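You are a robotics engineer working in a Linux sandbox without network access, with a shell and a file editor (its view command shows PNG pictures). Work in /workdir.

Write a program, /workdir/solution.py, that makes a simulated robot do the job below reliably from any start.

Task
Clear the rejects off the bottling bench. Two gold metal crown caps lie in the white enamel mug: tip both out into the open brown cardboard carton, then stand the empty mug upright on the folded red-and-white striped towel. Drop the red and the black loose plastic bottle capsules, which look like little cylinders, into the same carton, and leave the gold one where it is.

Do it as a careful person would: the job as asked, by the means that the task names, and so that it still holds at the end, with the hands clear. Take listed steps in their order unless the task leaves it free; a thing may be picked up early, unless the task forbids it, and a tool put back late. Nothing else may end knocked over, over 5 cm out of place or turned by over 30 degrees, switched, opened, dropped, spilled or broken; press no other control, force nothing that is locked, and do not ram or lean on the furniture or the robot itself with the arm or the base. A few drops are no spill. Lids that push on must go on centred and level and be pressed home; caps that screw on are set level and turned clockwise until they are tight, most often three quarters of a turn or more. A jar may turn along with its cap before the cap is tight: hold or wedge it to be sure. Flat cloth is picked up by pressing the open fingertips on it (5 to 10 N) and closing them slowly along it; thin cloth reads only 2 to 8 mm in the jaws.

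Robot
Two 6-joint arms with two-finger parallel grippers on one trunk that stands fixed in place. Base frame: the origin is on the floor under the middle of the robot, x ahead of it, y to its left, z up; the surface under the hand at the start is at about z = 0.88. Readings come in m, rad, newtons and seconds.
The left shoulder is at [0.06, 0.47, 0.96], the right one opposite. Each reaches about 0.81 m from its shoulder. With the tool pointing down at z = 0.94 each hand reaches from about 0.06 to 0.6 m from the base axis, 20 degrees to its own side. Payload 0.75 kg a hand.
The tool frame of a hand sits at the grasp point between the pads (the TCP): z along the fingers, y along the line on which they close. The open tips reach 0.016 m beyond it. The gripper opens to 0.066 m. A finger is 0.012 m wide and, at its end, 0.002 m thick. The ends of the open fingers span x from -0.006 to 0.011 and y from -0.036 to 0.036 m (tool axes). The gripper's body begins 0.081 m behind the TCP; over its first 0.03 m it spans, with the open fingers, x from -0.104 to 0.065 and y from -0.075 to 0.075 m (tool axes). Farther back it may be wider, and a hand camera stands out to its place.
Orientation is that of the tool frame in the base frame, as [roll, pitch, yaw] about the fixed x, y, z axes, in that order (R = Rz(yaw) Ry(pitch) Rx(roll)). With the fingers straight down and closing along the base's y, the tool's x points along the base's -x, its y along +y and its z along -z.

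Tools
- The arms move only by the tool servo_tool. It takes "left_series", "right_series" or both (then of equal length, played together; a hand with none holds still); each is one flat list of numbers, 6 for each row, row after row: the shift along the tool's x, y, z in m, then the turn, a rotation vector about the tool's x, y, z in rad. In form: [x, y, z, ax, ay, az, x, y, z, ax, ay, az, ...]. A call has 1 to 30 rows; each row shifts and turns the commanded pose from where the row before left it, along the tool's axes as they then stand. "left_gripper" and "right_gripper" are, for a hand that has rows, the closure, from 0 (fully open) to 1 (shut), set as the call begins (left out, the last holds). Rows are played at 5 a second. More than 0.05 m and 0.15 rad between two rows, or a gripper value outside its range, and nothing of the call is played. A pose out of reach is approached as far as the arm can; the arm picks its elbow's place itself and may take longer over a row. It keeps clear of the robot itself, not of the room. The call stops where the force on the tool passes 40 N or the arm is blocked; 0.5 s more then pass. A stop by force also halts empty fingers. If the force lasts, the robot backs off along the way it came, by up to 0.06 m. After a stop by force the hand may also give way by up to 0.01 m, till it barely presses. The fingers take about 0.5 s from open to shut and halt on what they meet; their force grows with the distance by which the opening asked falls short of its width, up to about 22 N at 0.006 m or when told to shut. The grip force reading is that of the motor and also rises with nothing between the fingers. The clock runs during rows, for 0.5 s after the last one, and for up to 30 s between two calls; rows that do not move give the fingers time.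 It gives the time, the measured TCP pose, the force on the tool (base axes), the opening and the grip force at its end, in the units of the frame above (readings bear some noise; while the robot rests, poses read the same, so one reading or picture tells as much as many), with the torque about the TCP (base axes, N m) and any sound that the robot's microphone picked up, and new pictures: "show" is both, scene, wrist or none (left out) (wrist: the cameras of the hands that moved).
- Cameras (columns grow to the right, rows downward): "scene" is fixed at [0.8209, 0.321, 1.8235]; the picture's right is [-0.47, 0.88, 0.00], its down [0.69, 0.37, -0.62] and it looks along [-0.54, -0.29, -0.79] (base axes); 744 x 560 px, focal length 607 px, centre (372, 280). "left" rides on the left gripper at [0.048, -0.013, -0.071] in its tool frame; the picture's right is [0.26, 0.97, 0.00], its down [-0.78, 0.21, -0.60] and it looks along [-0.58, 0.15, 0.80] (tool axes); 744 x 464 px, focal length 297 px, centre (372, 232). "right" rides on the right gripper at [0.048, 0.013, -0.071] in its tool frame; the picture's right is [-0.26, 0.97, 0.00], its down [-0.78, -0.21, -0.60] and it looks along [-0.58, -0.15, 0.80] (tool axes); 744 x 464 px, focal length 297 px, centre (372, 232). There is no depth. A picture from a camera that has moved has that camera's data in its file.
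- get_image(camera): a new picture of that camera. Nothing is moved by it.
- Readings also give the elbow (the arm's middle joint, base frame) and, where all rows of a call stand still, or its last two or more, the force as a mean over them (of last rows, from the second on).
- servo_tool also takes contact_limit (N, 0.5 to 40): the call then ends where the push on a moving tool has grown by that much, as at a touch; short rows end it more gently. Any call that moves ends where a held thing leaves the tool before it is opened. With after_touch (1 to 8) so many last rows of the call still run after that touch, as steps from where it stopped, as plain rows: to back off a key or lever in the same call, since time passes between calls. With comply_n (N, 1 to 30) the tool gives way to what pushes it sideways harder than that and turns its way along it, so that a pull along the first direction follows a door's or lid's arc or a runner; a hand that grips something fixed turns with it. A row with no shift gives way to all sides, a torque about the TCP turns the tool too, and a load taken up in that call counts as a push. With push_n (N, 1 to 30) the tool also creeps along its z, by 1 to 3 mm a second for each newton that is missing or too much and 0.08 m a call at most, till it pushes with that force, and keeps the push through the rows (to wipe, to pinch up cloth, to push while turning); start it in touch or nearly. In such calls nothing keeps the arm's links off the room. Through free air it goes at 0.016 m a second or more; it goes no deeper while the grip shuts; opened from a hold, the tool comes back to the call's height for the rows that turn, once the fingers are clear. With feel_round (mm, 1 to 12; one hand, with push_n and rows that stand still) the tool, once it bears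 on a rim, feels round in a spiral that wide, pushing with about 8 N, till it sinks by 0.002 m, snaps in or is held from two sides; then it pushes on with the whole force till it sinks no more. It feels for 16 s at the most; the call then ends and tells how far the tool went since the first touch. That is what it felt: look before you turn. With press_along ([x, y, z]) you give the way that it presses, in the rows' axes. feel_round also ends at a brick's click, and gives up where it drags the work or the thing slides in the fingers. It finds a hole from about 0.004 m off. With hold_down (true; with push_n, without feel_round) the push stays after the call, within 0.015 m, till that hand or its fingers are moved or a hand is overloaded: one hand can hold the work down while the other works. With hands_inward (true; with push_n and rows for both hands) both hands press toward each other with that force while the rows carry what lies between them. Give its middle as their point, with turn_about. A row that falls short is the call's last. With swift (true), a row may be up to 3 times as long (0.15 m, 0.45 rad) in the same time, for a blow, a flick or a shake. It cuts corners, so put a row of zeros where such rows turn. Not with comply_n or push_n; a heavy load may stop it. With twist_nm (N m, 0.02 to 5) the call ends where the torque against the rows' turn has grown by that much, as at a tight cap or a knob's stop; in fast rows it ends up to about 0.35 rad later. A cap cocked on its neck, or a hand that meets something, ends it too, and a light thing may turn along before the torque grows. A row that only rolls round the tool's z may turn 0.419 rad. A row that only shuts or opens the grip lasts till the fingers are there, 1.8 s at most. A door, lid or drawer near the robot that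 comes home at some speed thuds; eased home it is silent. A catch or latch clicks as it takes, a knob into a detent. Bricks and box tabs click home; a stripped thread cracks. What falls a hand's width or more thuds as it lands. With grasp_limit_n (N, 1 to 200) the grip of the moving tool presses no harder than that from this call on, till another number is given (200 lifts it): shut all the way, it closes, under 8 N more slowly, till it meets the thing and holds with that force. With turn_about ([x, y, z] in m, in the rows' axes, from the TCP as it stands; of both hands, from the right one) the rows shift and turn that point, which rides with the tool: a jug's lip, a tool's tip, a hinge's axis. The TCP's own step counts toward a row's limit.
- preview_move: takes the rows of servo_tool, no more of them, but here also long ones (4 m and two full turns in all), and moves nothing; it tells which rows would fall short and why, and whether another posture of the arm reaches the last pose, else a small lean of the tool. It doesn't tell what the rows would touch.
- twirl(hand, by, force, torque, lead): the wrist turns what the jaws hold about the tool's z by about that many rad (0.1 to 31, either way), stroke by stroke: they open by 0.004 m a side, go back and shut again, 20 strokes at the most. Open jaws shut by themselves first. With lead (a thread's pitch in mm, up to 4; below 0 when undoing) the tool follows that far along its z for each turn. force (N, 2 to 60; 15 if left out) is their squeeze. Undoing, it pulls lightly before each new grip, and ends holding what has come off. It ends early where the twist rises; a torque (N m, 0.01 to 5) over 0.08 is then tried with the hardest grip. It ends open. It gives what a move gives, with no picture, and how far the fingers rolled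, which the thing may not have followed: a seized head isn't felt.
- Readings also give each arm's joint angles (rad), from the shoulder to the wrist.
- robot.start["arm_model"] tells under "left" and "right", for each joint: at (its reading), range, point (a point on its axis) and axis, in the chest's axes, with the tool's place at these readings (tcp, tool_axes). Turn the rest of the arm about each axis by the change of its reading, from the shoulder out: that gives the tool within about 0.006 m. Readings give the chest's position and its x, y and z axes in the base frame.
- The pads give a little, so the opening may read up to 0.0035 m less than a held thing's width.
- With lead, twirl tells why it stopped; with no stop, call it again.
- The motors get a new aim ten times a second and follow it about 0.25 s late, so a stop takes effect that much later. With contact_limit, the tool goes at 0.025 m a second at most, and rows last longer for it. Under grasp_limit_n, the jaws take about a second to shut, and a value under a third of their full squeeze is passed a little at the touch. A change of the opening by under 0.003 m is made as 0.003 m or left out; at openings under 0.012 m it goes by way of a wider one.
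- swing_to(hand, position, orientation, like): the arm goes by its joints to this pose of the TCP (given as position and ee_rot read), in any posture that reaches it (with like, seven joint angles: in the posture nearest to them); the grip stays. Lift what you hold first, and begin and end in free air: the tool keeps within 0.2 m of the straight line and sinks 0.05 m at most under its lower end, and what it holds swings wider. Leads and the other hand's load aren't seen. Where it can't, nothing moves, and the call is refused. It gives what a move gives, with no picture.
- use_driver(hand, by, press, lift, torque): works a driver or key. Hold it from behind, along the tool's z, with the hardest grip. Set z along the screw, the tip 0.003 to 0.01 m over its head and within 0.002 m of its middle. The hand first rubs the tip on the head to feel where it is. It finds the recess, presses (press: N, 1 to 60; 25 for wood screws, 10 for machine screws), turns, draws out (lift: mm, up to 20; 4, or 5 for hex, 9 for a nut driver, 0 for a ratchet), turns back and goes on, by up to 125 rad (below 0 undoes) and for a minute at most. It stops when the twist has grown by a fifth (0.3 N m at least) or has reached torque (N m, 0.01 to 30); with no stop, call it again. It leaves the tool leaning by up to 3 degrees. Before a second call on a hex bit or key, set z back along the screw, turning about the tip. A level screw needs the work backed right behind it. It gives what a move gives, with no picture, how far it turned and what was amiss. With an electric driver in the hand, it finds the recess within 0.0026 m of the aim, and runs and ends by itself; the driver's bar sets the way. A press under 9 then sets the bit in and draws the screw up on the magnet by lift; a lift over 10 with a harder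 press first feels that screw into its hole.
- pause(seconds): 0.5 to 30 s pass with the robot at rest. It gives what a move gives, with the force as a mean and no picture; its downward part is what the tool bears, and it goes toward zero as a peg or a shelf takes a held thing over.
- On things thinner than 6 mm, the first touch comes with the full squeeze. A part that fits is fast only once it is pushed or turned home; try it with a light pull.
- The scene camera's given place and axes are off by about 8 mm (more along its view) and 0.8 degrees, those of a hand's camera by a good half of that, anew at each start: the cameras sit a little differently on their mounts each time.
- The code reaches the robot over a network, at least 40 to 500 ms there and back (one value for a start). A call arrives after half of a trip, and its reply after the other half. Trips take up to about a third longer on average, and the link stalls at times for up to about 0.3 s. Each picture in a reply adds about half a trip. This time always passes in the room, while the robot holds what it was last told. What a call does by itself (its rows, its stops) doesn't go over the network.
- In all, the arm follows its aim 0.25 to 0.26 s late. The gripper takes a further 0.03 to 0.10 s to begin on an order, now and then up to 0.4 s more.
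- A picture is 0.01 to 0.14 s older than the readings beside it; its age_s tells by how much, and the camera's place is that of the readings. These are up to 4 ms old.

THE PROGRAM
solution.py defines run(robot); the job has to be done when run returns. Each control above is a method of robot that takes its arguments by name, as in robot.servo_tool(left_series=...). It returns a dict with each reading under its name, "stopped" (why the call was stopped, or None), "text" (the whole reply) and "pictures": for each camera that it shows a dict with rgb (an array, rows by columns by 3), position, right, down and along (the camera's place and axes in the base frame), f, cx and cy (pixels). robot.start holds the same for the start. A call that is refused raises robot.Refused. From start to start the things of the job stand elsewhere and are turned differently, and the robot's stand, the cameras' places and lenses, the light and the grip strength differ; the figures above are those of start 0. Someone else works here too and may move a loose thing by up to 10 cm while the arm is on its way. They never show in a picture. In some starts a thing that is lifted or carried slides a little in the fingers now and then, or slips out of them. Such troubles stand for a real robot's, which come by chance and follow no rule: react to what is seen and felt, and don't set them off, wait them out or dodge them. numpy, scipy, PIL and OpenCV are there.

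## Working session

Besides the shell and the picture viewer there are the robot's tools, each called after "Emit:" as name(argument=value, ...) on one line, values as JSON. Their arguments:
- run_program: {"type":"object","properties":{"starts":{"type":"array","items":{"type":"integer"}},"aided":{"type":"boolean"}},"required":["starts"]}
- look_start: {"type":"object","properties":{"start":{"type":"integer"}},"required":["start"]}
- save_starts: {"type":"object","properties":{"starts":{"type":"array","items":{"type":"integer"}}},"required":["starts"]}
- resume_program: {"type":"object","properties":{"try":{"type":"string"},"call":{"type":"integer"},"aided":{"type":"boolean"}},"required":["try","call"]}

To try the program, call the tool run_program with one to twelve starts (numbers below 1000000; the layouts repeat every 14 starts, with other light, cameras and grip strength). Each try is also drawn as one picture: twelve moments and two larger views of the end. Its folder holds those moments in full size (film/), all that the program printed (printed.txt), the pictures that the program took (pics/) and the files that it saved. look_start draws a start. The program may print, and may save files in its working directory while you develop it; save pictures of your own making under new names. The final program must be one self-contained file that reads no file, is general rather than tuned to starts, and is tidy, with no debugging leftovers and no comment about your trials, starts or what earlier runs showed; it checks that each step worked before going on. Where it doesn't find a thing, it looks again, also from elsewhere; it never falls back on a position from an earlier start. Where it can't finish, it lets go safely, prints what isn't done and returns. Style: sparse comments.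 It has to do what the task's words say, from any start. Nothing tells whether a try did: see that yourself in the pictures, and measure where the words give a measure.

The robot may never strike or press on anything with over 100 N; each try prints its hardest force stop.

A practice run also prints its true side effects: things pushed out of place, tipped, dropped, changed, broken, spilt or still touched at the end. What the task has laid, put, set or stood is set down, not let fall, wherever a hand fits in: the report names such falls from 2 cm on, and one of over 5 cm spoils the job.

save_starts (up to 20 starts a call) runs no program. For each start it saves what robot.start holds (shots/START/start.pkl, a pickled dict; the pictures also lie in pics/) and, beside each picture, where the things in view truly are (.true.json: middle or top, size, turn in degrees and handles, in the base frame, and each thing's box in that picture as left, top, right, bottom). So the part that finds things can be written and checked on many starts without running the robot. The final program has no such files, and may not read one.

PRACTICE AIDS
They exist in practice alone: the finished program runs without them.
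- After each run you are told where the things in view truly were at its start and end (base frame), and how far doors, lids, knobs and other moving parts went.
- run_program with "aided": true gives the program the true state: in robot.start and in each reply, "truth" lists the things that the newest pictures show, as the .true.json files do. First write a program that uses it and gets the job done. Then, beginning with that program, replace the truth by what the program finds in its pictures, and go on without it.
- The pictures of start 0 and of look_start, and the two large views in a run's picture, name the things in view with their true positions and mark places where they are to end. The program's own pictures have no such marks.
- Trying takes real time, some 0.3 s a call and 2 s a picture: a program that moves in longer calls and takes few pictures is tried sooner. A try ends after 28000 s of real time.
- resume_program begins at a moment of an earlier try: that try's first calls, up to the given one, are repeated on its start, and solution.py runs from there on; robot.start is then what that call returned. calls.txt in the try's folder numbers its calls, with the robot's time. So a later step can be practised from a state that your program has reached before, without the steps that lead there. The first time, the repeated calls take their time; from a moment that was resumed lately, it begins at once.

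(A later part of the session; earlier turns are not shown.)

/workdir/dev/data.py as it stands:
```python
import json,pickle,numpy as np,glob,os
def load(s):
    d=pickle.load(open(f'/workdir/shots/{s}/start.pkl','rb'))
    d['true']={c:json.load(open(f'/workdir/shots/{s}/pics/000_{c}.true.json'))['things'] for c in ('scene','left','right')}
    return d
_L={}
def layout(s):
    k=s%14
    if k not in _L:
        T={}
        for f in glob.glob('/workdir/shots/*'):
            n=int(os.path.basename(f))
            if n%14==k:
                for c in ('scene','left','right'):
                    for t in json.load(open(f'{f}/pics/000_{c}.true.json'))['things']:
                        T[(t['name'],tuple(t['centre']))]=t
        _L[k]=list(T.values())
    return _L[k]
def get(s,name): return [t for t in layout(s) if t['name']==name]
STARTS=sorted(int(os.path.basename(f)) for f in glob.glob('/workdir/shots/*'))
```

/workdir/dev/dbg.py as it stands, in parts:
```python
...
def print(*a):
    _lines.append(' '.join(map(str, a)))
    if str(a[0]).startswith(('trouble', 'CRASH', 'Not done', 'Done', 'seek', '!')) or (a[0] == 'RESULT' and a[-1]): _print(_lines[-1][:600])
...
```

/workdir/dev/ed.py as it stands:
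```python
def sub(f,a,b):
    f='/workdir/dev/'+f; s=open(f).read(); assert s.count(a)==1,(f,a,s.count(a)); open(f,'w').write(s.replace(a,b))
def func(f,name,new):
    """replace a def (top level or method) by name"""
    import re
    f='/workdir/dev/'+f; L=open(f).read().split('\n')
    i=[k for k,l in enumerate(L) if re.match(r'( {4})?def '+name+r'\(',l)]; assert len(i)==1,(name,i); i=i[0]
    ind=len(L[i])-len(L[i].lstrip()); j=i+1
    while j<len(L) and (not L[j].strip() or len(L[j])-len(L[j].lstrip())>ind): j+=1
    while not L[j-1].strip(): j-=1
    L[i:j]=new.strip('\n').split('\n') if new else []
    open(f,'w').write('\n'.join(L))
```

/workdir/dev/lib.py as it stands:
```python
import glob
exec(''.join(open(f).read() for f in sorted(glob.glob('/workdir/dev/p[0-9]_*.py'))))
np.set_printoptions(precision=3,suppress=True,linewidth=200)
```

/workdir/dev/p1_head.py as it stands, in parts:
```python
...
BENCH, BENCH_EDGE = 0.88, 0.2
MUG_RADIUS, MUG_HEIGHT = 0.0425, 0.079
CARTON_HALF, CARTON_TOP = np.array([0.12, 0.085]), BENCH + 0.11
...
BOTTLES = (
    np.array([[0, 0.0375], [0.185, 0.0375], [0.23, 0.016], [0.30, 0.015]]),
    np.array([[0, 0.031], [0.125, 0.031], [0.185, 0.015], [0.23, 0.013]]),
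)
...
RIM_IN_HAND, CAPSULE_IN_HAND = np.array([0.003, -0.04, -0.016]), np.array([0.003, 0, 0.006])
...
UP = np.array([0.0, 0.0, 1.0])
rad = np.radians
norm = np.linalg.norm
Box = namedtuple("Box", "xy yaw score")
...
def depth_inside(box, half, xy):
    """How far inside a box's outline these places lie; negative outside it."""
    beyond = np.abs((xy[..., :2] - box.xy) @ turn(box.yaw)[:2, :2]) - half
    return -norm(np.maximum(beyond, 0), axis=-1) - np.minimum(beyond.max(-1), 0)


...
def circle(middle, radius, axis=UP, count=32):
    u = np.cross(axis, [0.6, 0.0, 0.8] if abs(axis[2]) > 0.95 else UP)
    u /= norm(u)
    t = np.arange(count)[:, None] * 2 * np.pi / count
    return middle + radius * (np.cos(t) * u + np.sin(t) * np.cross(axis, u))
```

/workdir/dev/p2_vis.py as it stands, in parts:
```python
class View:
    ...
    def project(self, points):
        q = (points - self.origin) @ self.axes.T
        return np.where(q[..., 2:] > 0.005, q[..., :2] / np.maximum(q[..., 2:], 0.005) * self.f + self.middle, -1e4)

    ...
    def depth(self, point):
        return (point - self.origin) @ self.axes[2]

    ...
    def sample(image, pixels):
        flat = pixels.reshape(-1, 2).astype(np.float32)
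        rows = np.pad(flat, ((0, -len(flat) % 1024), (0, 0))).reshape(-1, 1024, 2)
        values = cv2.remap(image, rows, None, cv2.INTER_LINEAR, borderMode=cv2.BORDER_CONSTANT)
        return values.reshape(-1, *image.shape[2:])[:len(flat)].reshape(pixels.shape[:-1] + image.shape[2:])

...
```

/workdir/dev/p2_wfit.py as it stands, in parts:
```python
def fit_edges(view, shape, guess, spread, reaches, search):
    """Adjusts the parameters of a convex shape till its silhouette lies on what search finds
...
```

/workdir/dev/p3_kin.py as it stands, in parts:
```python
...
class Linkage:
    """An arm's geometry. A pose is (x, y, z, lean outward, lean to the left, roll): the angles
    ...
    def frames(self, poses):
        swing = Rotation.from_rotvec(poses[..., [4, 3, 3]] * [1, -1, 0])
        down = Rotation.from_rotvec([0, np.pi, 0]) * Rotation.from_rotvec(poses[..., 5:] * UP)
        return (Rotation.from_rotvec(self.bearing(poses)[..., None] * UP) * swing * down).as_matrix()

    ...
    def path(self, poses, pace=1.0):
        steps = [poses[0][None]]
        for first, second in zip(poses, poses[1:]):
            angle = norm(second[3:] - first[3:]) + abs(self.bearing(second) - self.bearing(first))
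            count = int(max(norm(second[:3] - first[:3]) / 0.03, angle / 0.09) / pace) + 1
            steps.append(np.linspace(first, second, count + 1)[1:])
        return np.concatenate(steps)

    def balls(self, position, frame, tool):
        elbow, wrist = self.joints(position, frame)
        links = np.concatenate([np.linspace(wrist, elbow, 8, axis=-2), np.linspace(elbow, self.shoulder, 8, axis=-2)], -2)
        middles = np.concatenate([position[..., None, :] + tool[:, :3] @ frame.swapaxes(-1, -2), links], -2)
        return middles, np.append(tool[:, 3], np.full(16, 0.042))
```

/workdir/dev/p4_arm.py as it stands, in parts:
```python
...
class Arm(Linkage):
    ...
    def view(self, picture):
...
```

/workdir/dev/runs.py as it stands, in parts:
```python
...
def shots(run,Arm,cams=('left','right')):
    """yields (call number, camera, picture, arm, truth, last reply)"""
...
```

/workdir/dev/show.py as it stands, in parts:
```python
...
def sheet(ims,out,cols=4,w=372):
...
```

```bash
cd /workdir && cat > dev/audit.py <<'E'
import sys; sys.path.insert(0,'/workdir/dev')
from lib import *; from runs import *; import data
for run in sys.argv[1:]:
    s=int(run.split('start')[1].split('_')[0]); start,log=pickle.load(open(run+'/log.pkl','rb'))
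    m=np.array(data.get(s,'enamel mug')[0]['centre'][:2]); C=data.get(s,'empty waste carton')[0]
    carton=Box(np.array(C['centre'][:2]),rad(C['yaw']),1)
    out=f'{s} L{s%14} t={[o["clock"] for _,_,o in log if "clock" in o][-1]:.0f} n={len(log)}'
    if os.path.exists(run+'/paths.pkl'):
        best={}
        for n,side,steps,tool,off in pickle.load(open(run+'/paths.pkl','rb')):
            k=Linkage(start,side); mid,r=k.balls(steps[:,:3]+np.minimum(off,0)*UP,k.frames(steps),tool); xy,z=mid[...,:2],mid[...,2]
            g={}
            for name,d,o in (('cork1',(.175,.415),0),('cork2',(.19,.745),0),('j1',(.19,-.005),1),('j2',(.19,.095),1)):
                H=np.linspace(0,BOTTLES[o][-1,0],30); R=np.interp(H,*BOTTLES[o].T)
                g['b']=min(g.get('b',9),(np.hypot(np.maximum(norm(xy-m-d,axis=-1)[...,None]-R,0),z[...,None]-BENCH-H).min(-1)-r).min())
            g['c']=(np.hypot(depth_inside(carton,CARTON_HALF,xy),np.maximum(z-CARTON_TOP,0))-r).min()
            g['g']=(np.hypot(np.maximum(norm(xy-m-(.19,.585),axis=-1)-.018,0),np.maximum(z-.93,0))-r).min()
            for key,v in g.items():
                if v<best.get((side[0],key),(9,))[0]: best[side[0],key]=(v,n)
        out+=' gaps '+' '.join(f'{a}{b}:{v*1000:.0f}@{n}' for (a,b),(v,n) in sorted(best.items()) if v<0.08)
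    caps=[[t['centre'] for t in o['truth'] if t['name']=='crown cap'] for _,_,o in log if o.get('truth')]
    caps=[c for c in caps if len(c)==2]
    if caps:
        u=(carton.xy-[.06,-.47])/norm(carton.xy-[.06,-.47])
        out+=' caps '+' '.join(f'({(c[:2]-carton.xy)@u*1000:.0f},{(c[:2]-carton.xy)@[-u[1],u[0]]*1000:.0f})' for c in caps[-1])
    for n,(name,kw,o) in enumerate(log,1):
        ex=[l for l in o['text'].split('\n') if not l.startswith(('left_','right_','chest','clock','taken')) and 'allow a turn' not in l and l.strip() and l!='done']
        if ex: out+=f' #{n}'+str(ex)[:70]
    print(out)
E
python3 dev/audit.py runs/009_start10[0-6] runs/010_*; grep -B3 -A3 "^trouble" runs/010_start116/log.txt | cut -c1-330
```

```text
100 L2 t=140 n=84 caps (-93,51) (-16,0) #25['heard: thud, thud']
101 L3 t=161 n=98 caps (70,-13) (-76,66) #27['heard: thud, thud']
102 L4 t=154 n=94 caps (-10,1) (-44,0) #25['heard: thud']
103 L5 t=135 n=81 caps (-54,-43) (-77,1) #24['heard: thud, thud']
104 L6 t=195 n=108 caps (-77,-26) (-45,73) #21['heard: thud, thud'] #75['heard: thud']
105 L7 t=178 n=100 caps (-9,-21) (-102,-10) #26['heard: thud, thud']
106 L8 t=133 n=80 caps (-7,-7) (-100,-29) #23['heard: thud, thud'] #78['heard: thud']
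107 L9 t=164 n=82 gaps lb:68@71 lc:30@77 lg:66@73 rc:22@11 caps (-33,-49) (-86,-15) #24['heard: thud, thud']
108 L10 t=137 n=90 gaps lb:59@59 lc:23@64 rc:31@9 caps (-92,37) (-64,77) #22['heard: thud, thud']
109 L11 t=155 n=84 gaps lb:62@48 lc:31@79 lg:52@52 rc:41@20 caps (34,13) (-66,18) #21['heard: thud, thud'] #61['heard: thud']
110 L12 t=185 n=103 gaps lc:26@99 rc:17@22 caps (-45,-51) (-56,-11) #30['heard: thud, thud'] #74['heard: thud']
111 L13 t=156 n=108 gaps lb:67@78 lc:30@81 rc:29@18 caps (40,28) (-6,-71) #30['heard: thud, thud']
112 L0 t=160 n=95 gaps lb:41@87 lc:25@66 lg:62@81 rc:36@25 caps (-35,-83) (-29,-1) #26['heard: thud, thud']
113 L1 t=141 n=88 gaps lb:69@73 lc:27@56 lg:52@80 rc:33@20 caps (-55,-4) (-60,-25) #25['heard: thud, thud']
115 L3 t=169 n=94 gaps lb:36@91 lc:14@91 rb:35@27 rc:57@27 caps (-40,-0) (-72,28) #28['heard: thud, thud']
116 L4 t=162 n=89 gaps lc:31@67 rc:27@15 caps (-83,33) (-70,14) #29['heard: thud, thud'] #32['right hand out of reach, approached as far as the arm can: row 20 (r
118 L6 t=143 n=87 gaps lb:79@74 lc:28@84 rc:40@15 caps (-80,-28) (-38,-14) #21['heard: thud, thud']
  #31 get_image {'camera': 'right'} 
held [ 0.003 -0.042 -0.016] [ 0.076  0.034 -0.997] 0.74 0.0027
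  #32 t=63.5 r n=28 p=[0.4446, -0.3707, 1.2964] F=[-7.2, -0.4, -9.2] op=0.0027 q=[0.26 0.05 2.13 0.16]  ['right hand out of reach, approached as far as the arm can: row 20 (row 20: joint 5 at its end (1 is at the shoulder); short by 0.022 m and 0.035 rad)']
trouble: the right arm was stopped (out of reach)
  #33 get_image {'camera': 'right'} 
held [ 0.003 -0.038 -0.021] [ 0.067 -0.008 -0.998] 0.83 0.0027
  #34 t=66.9 r n=10 p=[0.45, -0.3884, 1.0495] F=[1.3, 1.3, 6.2] op=0.0027 q=[ 1.39 -0.    1.64  0.09]  
```

```bash
cd /workdir && cat > dev/jumps.py <<'E'
import sys,pickle,numpy as np
for run in sys.argv[1:]:
    start,log=pickle.load(open(run+'/log.pkl','rb')); out=[]
    known=[(t['name'],np.array(t['centre'])) for t in start['truth']]; last=start; ever={}
    for n,(name,kw,o) in enumerate(log,1):
        if 'left_position' in o: last=o
        for t in o.get('truth') or []:
            c=np.array(t['centre'])
            if t['name']=='crown cap' or any(k==t['name'] and np.linalg.norm(c-p)<0.006 for k,p in known): continue
            d=min(np.linalg.norm(c-last[s+'_position']) for s in ('left','right'))
            if any(k==t['name'] for k,p in known) and t['name'] in ('enamel mug','shrink capsule','empty waste carton','folded tea towel') and d>0.09: out.append(f"#{n} {t['name'][-7:]} {t['centre']}")
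            known.append((t['name'],c))
    print(run[-3:],*out)
E
python3 dev/jumps.py runs/009_* runs/010_*; grep -h "^held" runs/010_*/log.txt | awk '{printf "%s;", $0} NR%3==0{print ""}' | sed 's/held//g; s/  */ /g'
```

```text
100 #62 capsule [0.434, -0.015, 0.902] #82 capsule [0.313, 0.078, 0.902]
101 #63 capsule [0.58, 0.08, 0.902]
102 #61 capsule [0.322, 0.11, 0.902]
103 #21 capsule [0.702, 0.37, 0.905] #59 capsule [0.482, 0.035, 0.902] #79 capsule [0.456, 0.108, 0.902]
104 #75 capsule [0.365, 0.154, 0.909]
105 #66 capsule [0.326, 0.139, 0.902] #98 capsule [0.281, 0.12, 0.902] #98 capsule [0.354, 0.135, 0.902]
106 #60 capsule [0.316, -0.016, 0.902]
107 #79 capsule [0.472, -0.047, 0.902]
108 #87 capsule [0.323, 0.003, 0.909]
109 #61 capsule [0.352, 0.192, 0.909] #81 capsule [0.309, 0.118, 0.902]
110 #74 capsule [0.391, -0.035, 0.909]
111 #83 capsule [0.409, 0.052, 0.902] #105 capsule [0.423, 0.134, 0.902]
112 #92 capsule [0.272, 0.09, 0.902]
113 #61 capsule [0.363, 0.124, 0.902] #85 capsule [0.322, 0.144, 0.902]
115 #68 capsule [0.571, 0.087, 0.902]
116 #86 capsule [0.355, 0.141, 0.902]
118 #62 capsule [0.376, 0.151, 0.909]
 [ 0.003 -0.037 -0.013] [-0.027 0.033 -0.999] 0.88 0.0035; [ 0.003 -0.066 0.017] [-0.252 0.532 -0.808] 0.73 0.0035; [ 0.002 -0.041 -0.011] [-0.024 0.023 -0.999] 0.73 0.0035;
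 [ 0.003 -0.042 -0.01 ] [-0.001 0.018 -1. ] 0.78 0.0035; [ 0.001 -0.036 -0.018] [-0.031 -0.043 -0.999] 0.91 0.0025; [-0. -0.042 -0.013] [ 0.005 0.009 -1. ] 0.94 0.0025;
 [-0.001 -0.044 -0.008] [ 0.01 0.062 -0.998] 0.94 0.0025; [ 0.003 -0.041 -0.015] [-0.039 0.068 -0.997] 0.88 0.003; [ 0.004 -0.043 -0.019] [-0.054 0.095 -0.994] 0.73 0.0027;
 [ 0.003 -0.046 -0.017] [-0.012 0.092 -0.996] 0.57 0.0027; [ 0.004 -0.035 -0.02 ] [ 0.008 -0.044 -0.999] 0.92 0.0038; [ 0.003 -0.042 -0.014] [ 0.06 0. -0.998] 0.85 0.0038;
 [ 0.002 -0.042 -0.012] [ 0.031 0.019 -0.999] 0.78 0.0038; [ 0.004 -0.049 -0.005] [-0.149 0.178 -0.973] 0.61 0.004; [ 0.001 -0.043 -0.015] [-0.038 0.042 -0.998] 0.63 0.0025;
 [ 0.002 -0.05 0. ] [-0.202 0.157 -0.967] 0.63 0.0025; [ 0.007 -0.055 0.009] [-0.504 0.272 -0.819] 0.67 0.0025; [ 0.001 -0.043 -0.009] [-0.133 0.006 -0.991] 0.72 0.0025;
 [ 0.002 -0.051 0.001] [-0.225 0.172 -0.959] 0.61 0.0025; [ 0.006 -0.055 0.008] [-0.451 0.284 -0.846] 0.68 0.0025; [ 0.001 -0.045 -0.007] [-0.156 0.045 -0.987] 0.71 0.0025;
 [ 0.002 -0.049 -0. ] [-0.226 0.147 -0.963] 0.6 0.0025; [ 0.002 -0.034 -0.02 ] [-0.054 -0.054 -0.997] 0.93 0.0037; [ 0.003 -0.042 -0.01 ] [-0.005 0.035 -0.999] 0.9 0.0037;
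 [ 0.002 -0.036 -0.016] [-0.047 0.003 -0.999] 0.8 0.0037; [ 0.001 -0.042 -0.014] [ 0.005 0.022 -1. ] 0.91 0.0027; [ 0.001 -0.042 -0.013] [ 0.028 0.026 -0.999] 0.91 0.0027;
 [ 0.001 -0.034 -0.018] [-0.008 0.015 -1. ] 0.75 0.0027; [ 0.004 -0.035 -0.018] [-0.059 -0.006 -0.998] 0.91 0.003; [ 0.002 -0.056 0.012] [-0.241 0.201 -0.949] 0.67 0.0026;
 [ 0. -0.045 0.002] [-0.146 0.066 -0.987] 0.83 0.0022; [ 0.001 -0.039 -0.004] [-0.142 0.016 -0.99 ] 0.84 0.0022; [ 0.002 -0.038 -0.021] [ 0.034 -0.003 -0.999] 0.95 0.0027;
 [ 0.003 -0.042 -0.016] [ 0.076 0.034 -0.997] 0.74 0.0027; [ 0.003 -0.038 -0.021] [ 0.067 -0.008 -0.998] 0.83 0.0027; [ 0.002 -0.04 -0.016] [ 0.064 0.061 -0.996] 0.75 0.0027;
 [ 0.001 -0.041 -0.015] [-0.004 0.01 -1. ] 0.94 0.0023; [ 0.003 -0.036 -0.026] [ 0.167 -0.109 -0.98 ] 0.78 0.0023; [ 0.002 -0.034 -0.016] [-0.082 -0.023 -0.996] 0.7 0.0023;
```

```bash
cd /workdir && cat > dev/t_h.py <<'E'
import sys; sys.path.insert(0,'/workdir/dev')
from lib import *; from runs import *; from show import sheet
import re
ims=[]
for run in sys.argv[1:]:
    held=[np.array(re.findall(r'-?\d+\.\d*',l)[:7],float) for l in open(run+'/log.txt') if l.startswith('held')]
    k=0
    for n,c,p,arm,truth,last in shots(run,Arm,('right',)):
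        v=arm.view(p)
        if arm.opening<0.02 and held:
            h=held.pop(0); k+=1
            if k>4: continue
            im=p['rgb'][...,::-1].copy(); pts=v.project(arm.position+circle(h[:3],MUG_RADIUS,h[3:6],64)@arm.frame.T)
            cv2.polylines(im,[np.int32(pts)],True,(0,255,0),1)
            t=[t for t in truth if t['name']=='enamel mug']
            print(run[-3:],n,h,'true tilt',t and t[0]['tilt'],'fit tilt',round(np.degrees(np.arccos((arm.frame@h[3:6])[2]))),'centre in hand',t and (t[0]['centre']-arm.position)@arm.frame)
            ims.append((f'{run[-3:]} #{n}',im))
sheet(ims,'/tmp/a.png',4,372)
E
python3 dev/t_h.py runs/010_start107 runs/010_start111 runs/010_start115
```

```text
107 17 [ 0.003 -0.037 -0.013 -0.027  0.033 -0.999  0.88 ] true tilt 4 fit tilt 4 centre in hand [ 0.018 -0.046  0.026]
107 27 [ 0.003 -0.066  0.017 -0.252  0.532 -0.808  0.73 ] true tilt 52 fit tilt 23 centre in hand [ 0.017 -0.051  0.025]
107 29 [ 0.002 -0.041 -0.011 -0.024  0.023 -0.999  0.73 ] true tilt 37 fit tilt 34 centre in hand [ 0.016 -0.043  0.025]
107 31 [ 0.003 -0.042 -0.01  -0.001  0.018 -1.     0.78 ] true tilt 4 fit tilt 1 centre in hand [ 0.018 -0.046  0.026]
111 22 [ 0.004 -0.049 -0.005 -0.149  0.178 -0.973  0.61 ] true tilt 3 fit tilt 14 centre in hand [ 0.019 -0.041  0.023]
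111 33 [ 0.001 -0.043 -0.015 -0.038  0.042 -0.998  0.63 ] true tilt 49 fit tilt 49 centre in hand [ 0.017 -0.048  0.017]
111 35 [ 0.002 -0.05   0.    -0.202  0.157 -0.967  0.63 ] true tilt 9 fit tilt 13 centre in hand [ 0.021 -0.041  0.025]
111 37 [ 0.007 -0.055  0.009 -0.504  0.272 -0.819  0.67 ] true tilt 13 fit tilt 22 centre in hand [ 0.02  -0.041  0.025]
115 23 [ 0.004 -0.035 -0.018 -0.059 -0.006 -0.998  0.91 ] true tilt 4 fit tilt 6 centre in hand [ 0.019 -0.037  0.024]
115 31 [ 0.002 -0.056  0.012 -0.241  0.201 -0.949  0.67 ] true tilt 51 fit tilt 34 centre in hand [ 0.024 -0.037  0.024]
115 33 [ 0.    -0.045  0.002 -0.146  0.066 -0.987  0.83 ] true tilt 19 fit tilt 9 centre in hand [ 0.02  -0.038  0.03 ]
115 35 [ 0.001 -0.039 -0.004 -0.142  0.016 -0.99   0.84 ] true tilt 10 fit tilt 2 centre in hand [ 0.022 -0.037  0.031]
```

View /tmp/a.png

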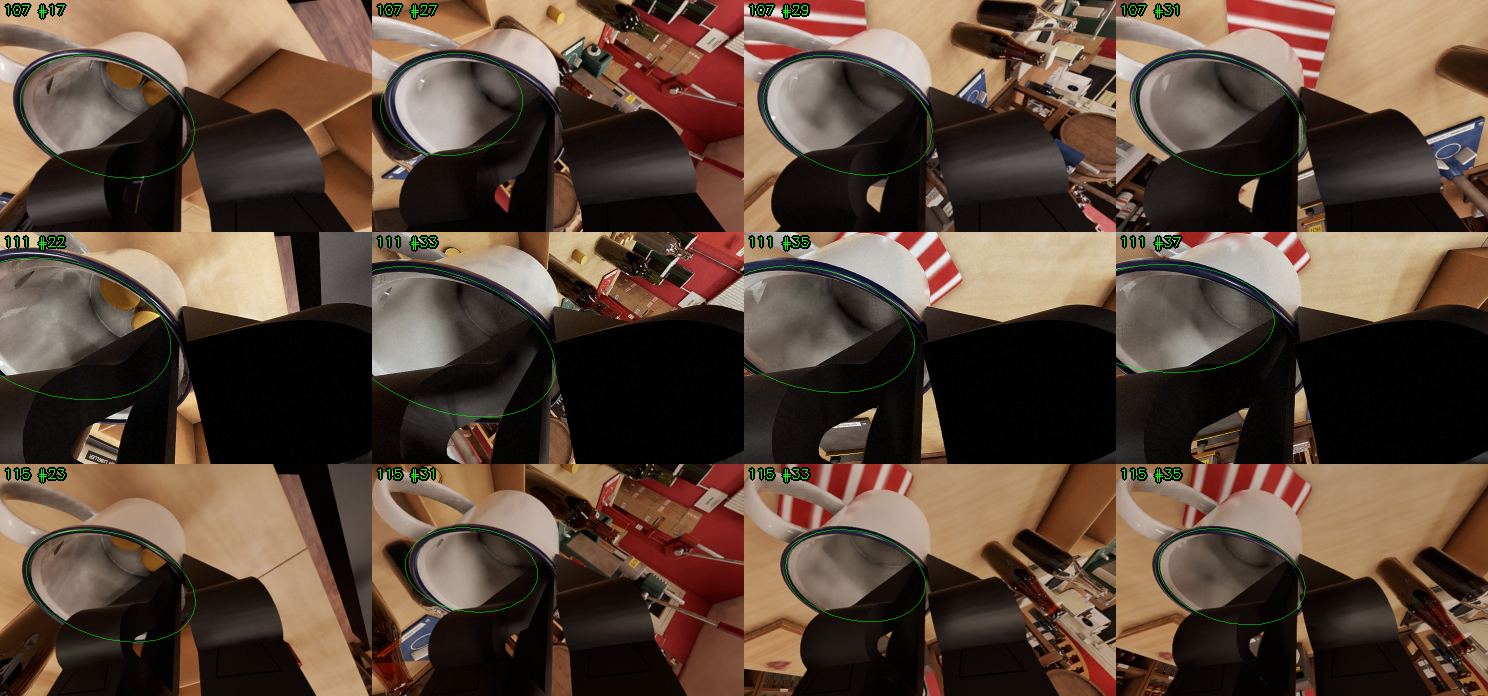

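```bash
cd /workdir && cat > dev/t_d.py <<'E'
import sys; sys.path.insert(0,'/workdir/dev')
from lib import *; from runs import *; from show import sheet
ims=[]
for run in sys.argv[1:]:
    L=[(n,p) for n,c,p,arm,truth,last in shots(run,Arm,('left',))]
    ims.append((run[-3:]+f" f={L[-1][1]['f']:.0f}",L[-1][1]['rgb'][...,::-1]))
sheet(ims,'/tmp/a.png',4,372)
E
python3 dev/t_d.py runs/010_*; python3 - <<'E'
import sys; sys.path.insert(0,'/workdir/dev')
from data import *
print(sorted({(s%14,round(load(s)['pictures']['left']['f']),round(load(s)['pictures']['scene']['f'])) for s in range(28)}))
E
```

```text
[(0, 297, 607), (0, 297, 769), (1, 297, 471), (1, 297, 532), (2, 297, 485), (2, 297, 576), (3, 297, 625), (3, 297, 676), (4, 297, 576), (4, 297, 582), (5, 297, 458), (5, 297, 477), (6, 297, 586), (6, 297, 597), (7, 297, 543), (7, 297, 593), (8, 297, 597), (8, 297, 650), (9, 297, 472), (9, 297, 484), (10, 297, 490), (10, 297, 592), (11, 297, 499), (11, 297, 678), (12, 297, 449), (12, 297, 490), (13, 297, 500), (13, 297, 603)]
```

View /tmp/a.png

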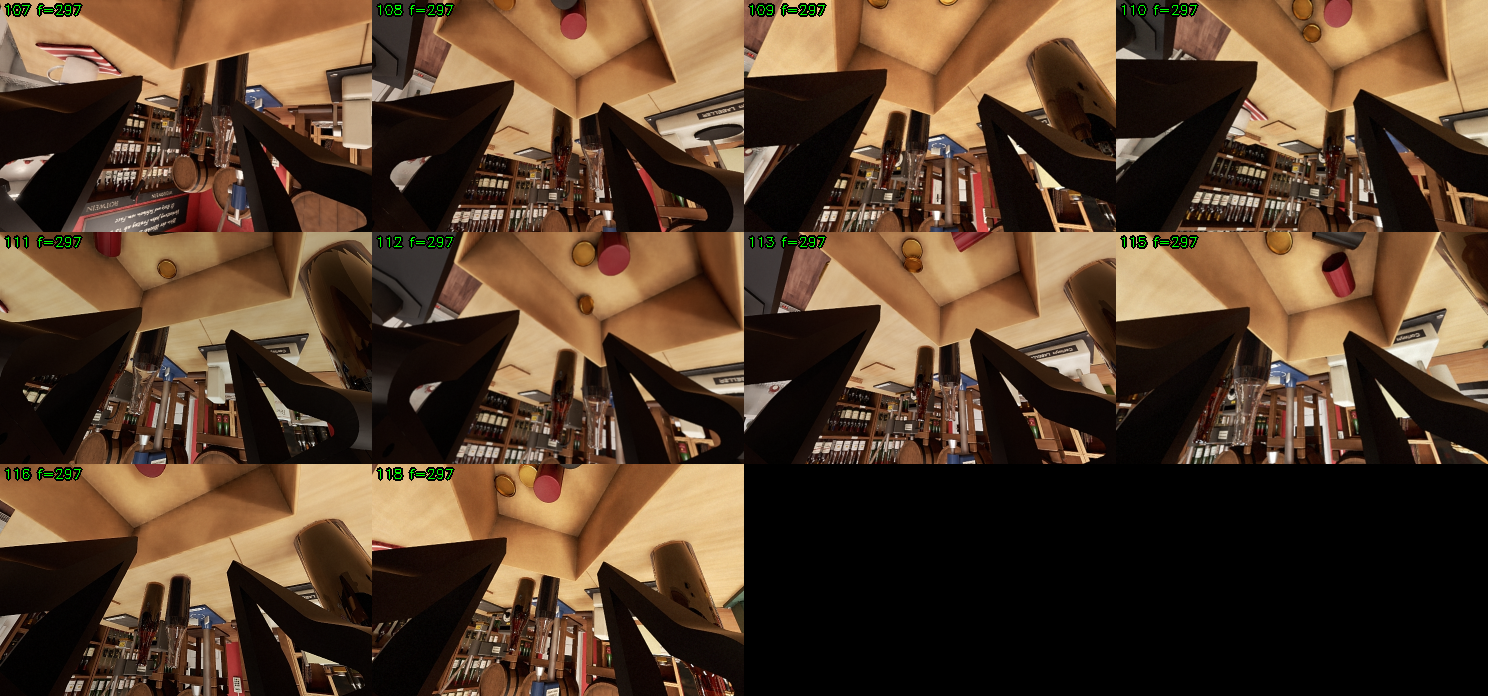

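```bash
cd /workdir && python3 - <<'E'
import sys; sys.path.insert(0,'/workdir/dev')
from ed import *
func('p2_wfit.py','fit_rim','''
def fit_rim(view, middle, axis=UP, spread=(0.01, 0.01, 0.01, 0.02, 0.02)):
    """The mug's rim, measured closely: (middle, axis, share of the visible rim that fits)."""
    scale = view.f / view.depth(middle)
    width = 0.003 * scale
    shade = cv2.GaussianBlur(view.colour[..., 0], (0, 0), max(0.0008 * scale, 0.5))
    ring = circle(0, MUG_RADIUS, axis, 64)

    def tilt(values):
        return Rotation.from_rotvec([*values[3:], 0])

    def search(probes, normals):
        inner, on, outer = (view.sample(shade, probes + normals * width * k) for k in (-1, 0, 1))
        return np.minimum(inner - on, 2 * (outer - on) + 0.2) / 0.5

    values, share = fit_edges(view, lambda values: values[:3] + tilt(values).apply(ring), np.pad(middle, (0, 2)),
                              np.array(spread), np.array([0.01, 0.006, 0.004, 0.003]) * scale, search)
    return values[:3], tilt(values).apply(axis), share


def fit_pinched_rim(view, middle, axis):
    """The same in the tool frame, for a mug that can only slide and swivel between the pads."""
    middle, swivel = np.array([middle[0], RIM_IN_HAND[1], middle[2]]), np.arctan2(axis[0], -axis[2])
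    fits = [fit_rim(view, middle, np.array([np.sin(angle), 0, -np.cos(angle)]), (0.003, 0.0005, 0.004, 0.004, 0.08))
            for angle in swivel + np.array([0, -0.3, 0.3])]
    return fits[np.argmax([fit[2] for fit in fits] - np.array([0, 0.08, 0.08]))]
''')
E
cat > dev/t_h.py <<'E'
import sys; sys.path.insert(0,'/workdir/dev')
from lib import *; from runs import *; from show import sheet
ims=[]
for run in sys.argv[1:]:
    rim,axis=RIM_IN_HAND,-UP; out=run[-3:]; k=0
    for n,c,p,arm,truth,last in shots(run,Arm,('right',)):
        v=arm.view(p)
        if arm.opening<0.02:
            v.origin,v.axes=(v.origin-arm.position)@arm.frame,v.axes@arm.frame
            rim,axis,share=fit_pinched_rim(v,rim,axis); k+=1
            if k>4: continue
            im=p['rgb'][...,::-1].copy(); cv2.polylines(im,[np.int32(v.project(circle(rim,MUG_RADIUS,axis,64)))],True,(0,255,0),1)
            out+=f' | {np.round(rim*1000).astype(int)} {np.round(np.degrees(axis[:2])).astype(int)} {share:.2f}'
            if run[-3:] in('107','111','115'): ims.append((f'{run[-3:]} #{n}',im))
    print(out)
sheet(ims,'/tmp/a.png',4,372)
E
python3 dev/t_h.py runs/009_* runs/010_*
```

```text
100 | [  4 -39  -8] [3 0] 0.94 | [  4 -42  -7] [3 0] 0.84 | [  4 -40  -7] [2 0] 0.85
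101 | [  2 -40  -9] [-3  0] 0.96 | [  2 -43  -8] [-5  0] 0.83 | [  2 -38 -11] [-6  0] 0.83
102 | [  1 -40 -13] [3 0] 0.91 | [  2 -40 -15] [4 0] 0.88 | [  2 -40 -14] [5 0] 0.69
103 | [  4 -39 -15] [1 0] 0.91 | [  1 -40 -21] [1 0] 0.78 | [  1 -41 -14] [-6  0] 0.83
104 | [  1 -39 -13] [0 0] 0.97 | [  1 -41 -13] [1 0] 0.93 | [  1 -41 -12] [1 0] 0.79
105 | [  4 -39 -10] [2 0] 0.97 | [  5 -41  -8] [4 0] 0.95 | [  4 -39  -9] [1 0] 0.87
106 | [  2 -40  -7] [0 0] 0.93 | [  3 -41  -5] [2 0] 0.87 | [  3 -39  -7] [1 0] 0.79
107 | [  4 -36 -15] [-1  0] 0.90 | [  3 -40 -13] [1 0] 0.72 | [  2 -40 -13] [-1  0] 0.69 | [  3 -40 -12] [0 0] 0.79
108 | [  0 -39 -14] [-2  0] 0.91 | [  0 -41 -14] [0 0] 0.94 | [ -1 -40 -13] [0 0] 0.87
109 | [  3 -37 -19] [-1  0] 0.84 | [  4 -38 -26] [1 0] 0.72 | [  3 -40 -24] [1 0] 0.52
110 | [  3 -39 -16] [1 0] 0.93 | [  3 -41 -15] [2 0] 0.83 | [  2 -40 -14] [2 0] 0.80
111 | [  3 -40 -17] [1 0] 0.61 | [  1 -41 -18] [-1  0] 0.57 | [  1 -41 -12] [-5  0] 0.54 | [  0 -41 -12] [-5  0] 0.55
112 | [  2 -38 -15] [-4  0] 0.94 | [  3 -40 -13] [-1  0] 0.92 | [  2 -36 -16] [-3  0] 0.78
113 | [  1 -40 -16] [0 0] 0.89 | [  2 -40 -15] [2 0] 0.92 | [  1 -33 -19] [-1  0] 0.76
115 | [  4 -36 -17] [-3  0] 0.95 | [  4 -40  -6] [-13   0] 0.58 | [  1 -40  -4] [-8  0] 0.84 | [  1 -38  -6] [-8  0] 0.85
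116 | [  1 -38 -20] [2 0] 0.94 | [  3 -39 -19] [4 0] 0.79 | [  2 -39 -20] [4 0] 0.86 | [  3 -37 -21] [4 0] 0.79
118 | [  1 -40 -16] [-1  0] 0.95 | [  2 -41 -12] [-2  0] 0.82 | [  2 -38 -12] [-4  0] 0.70
```

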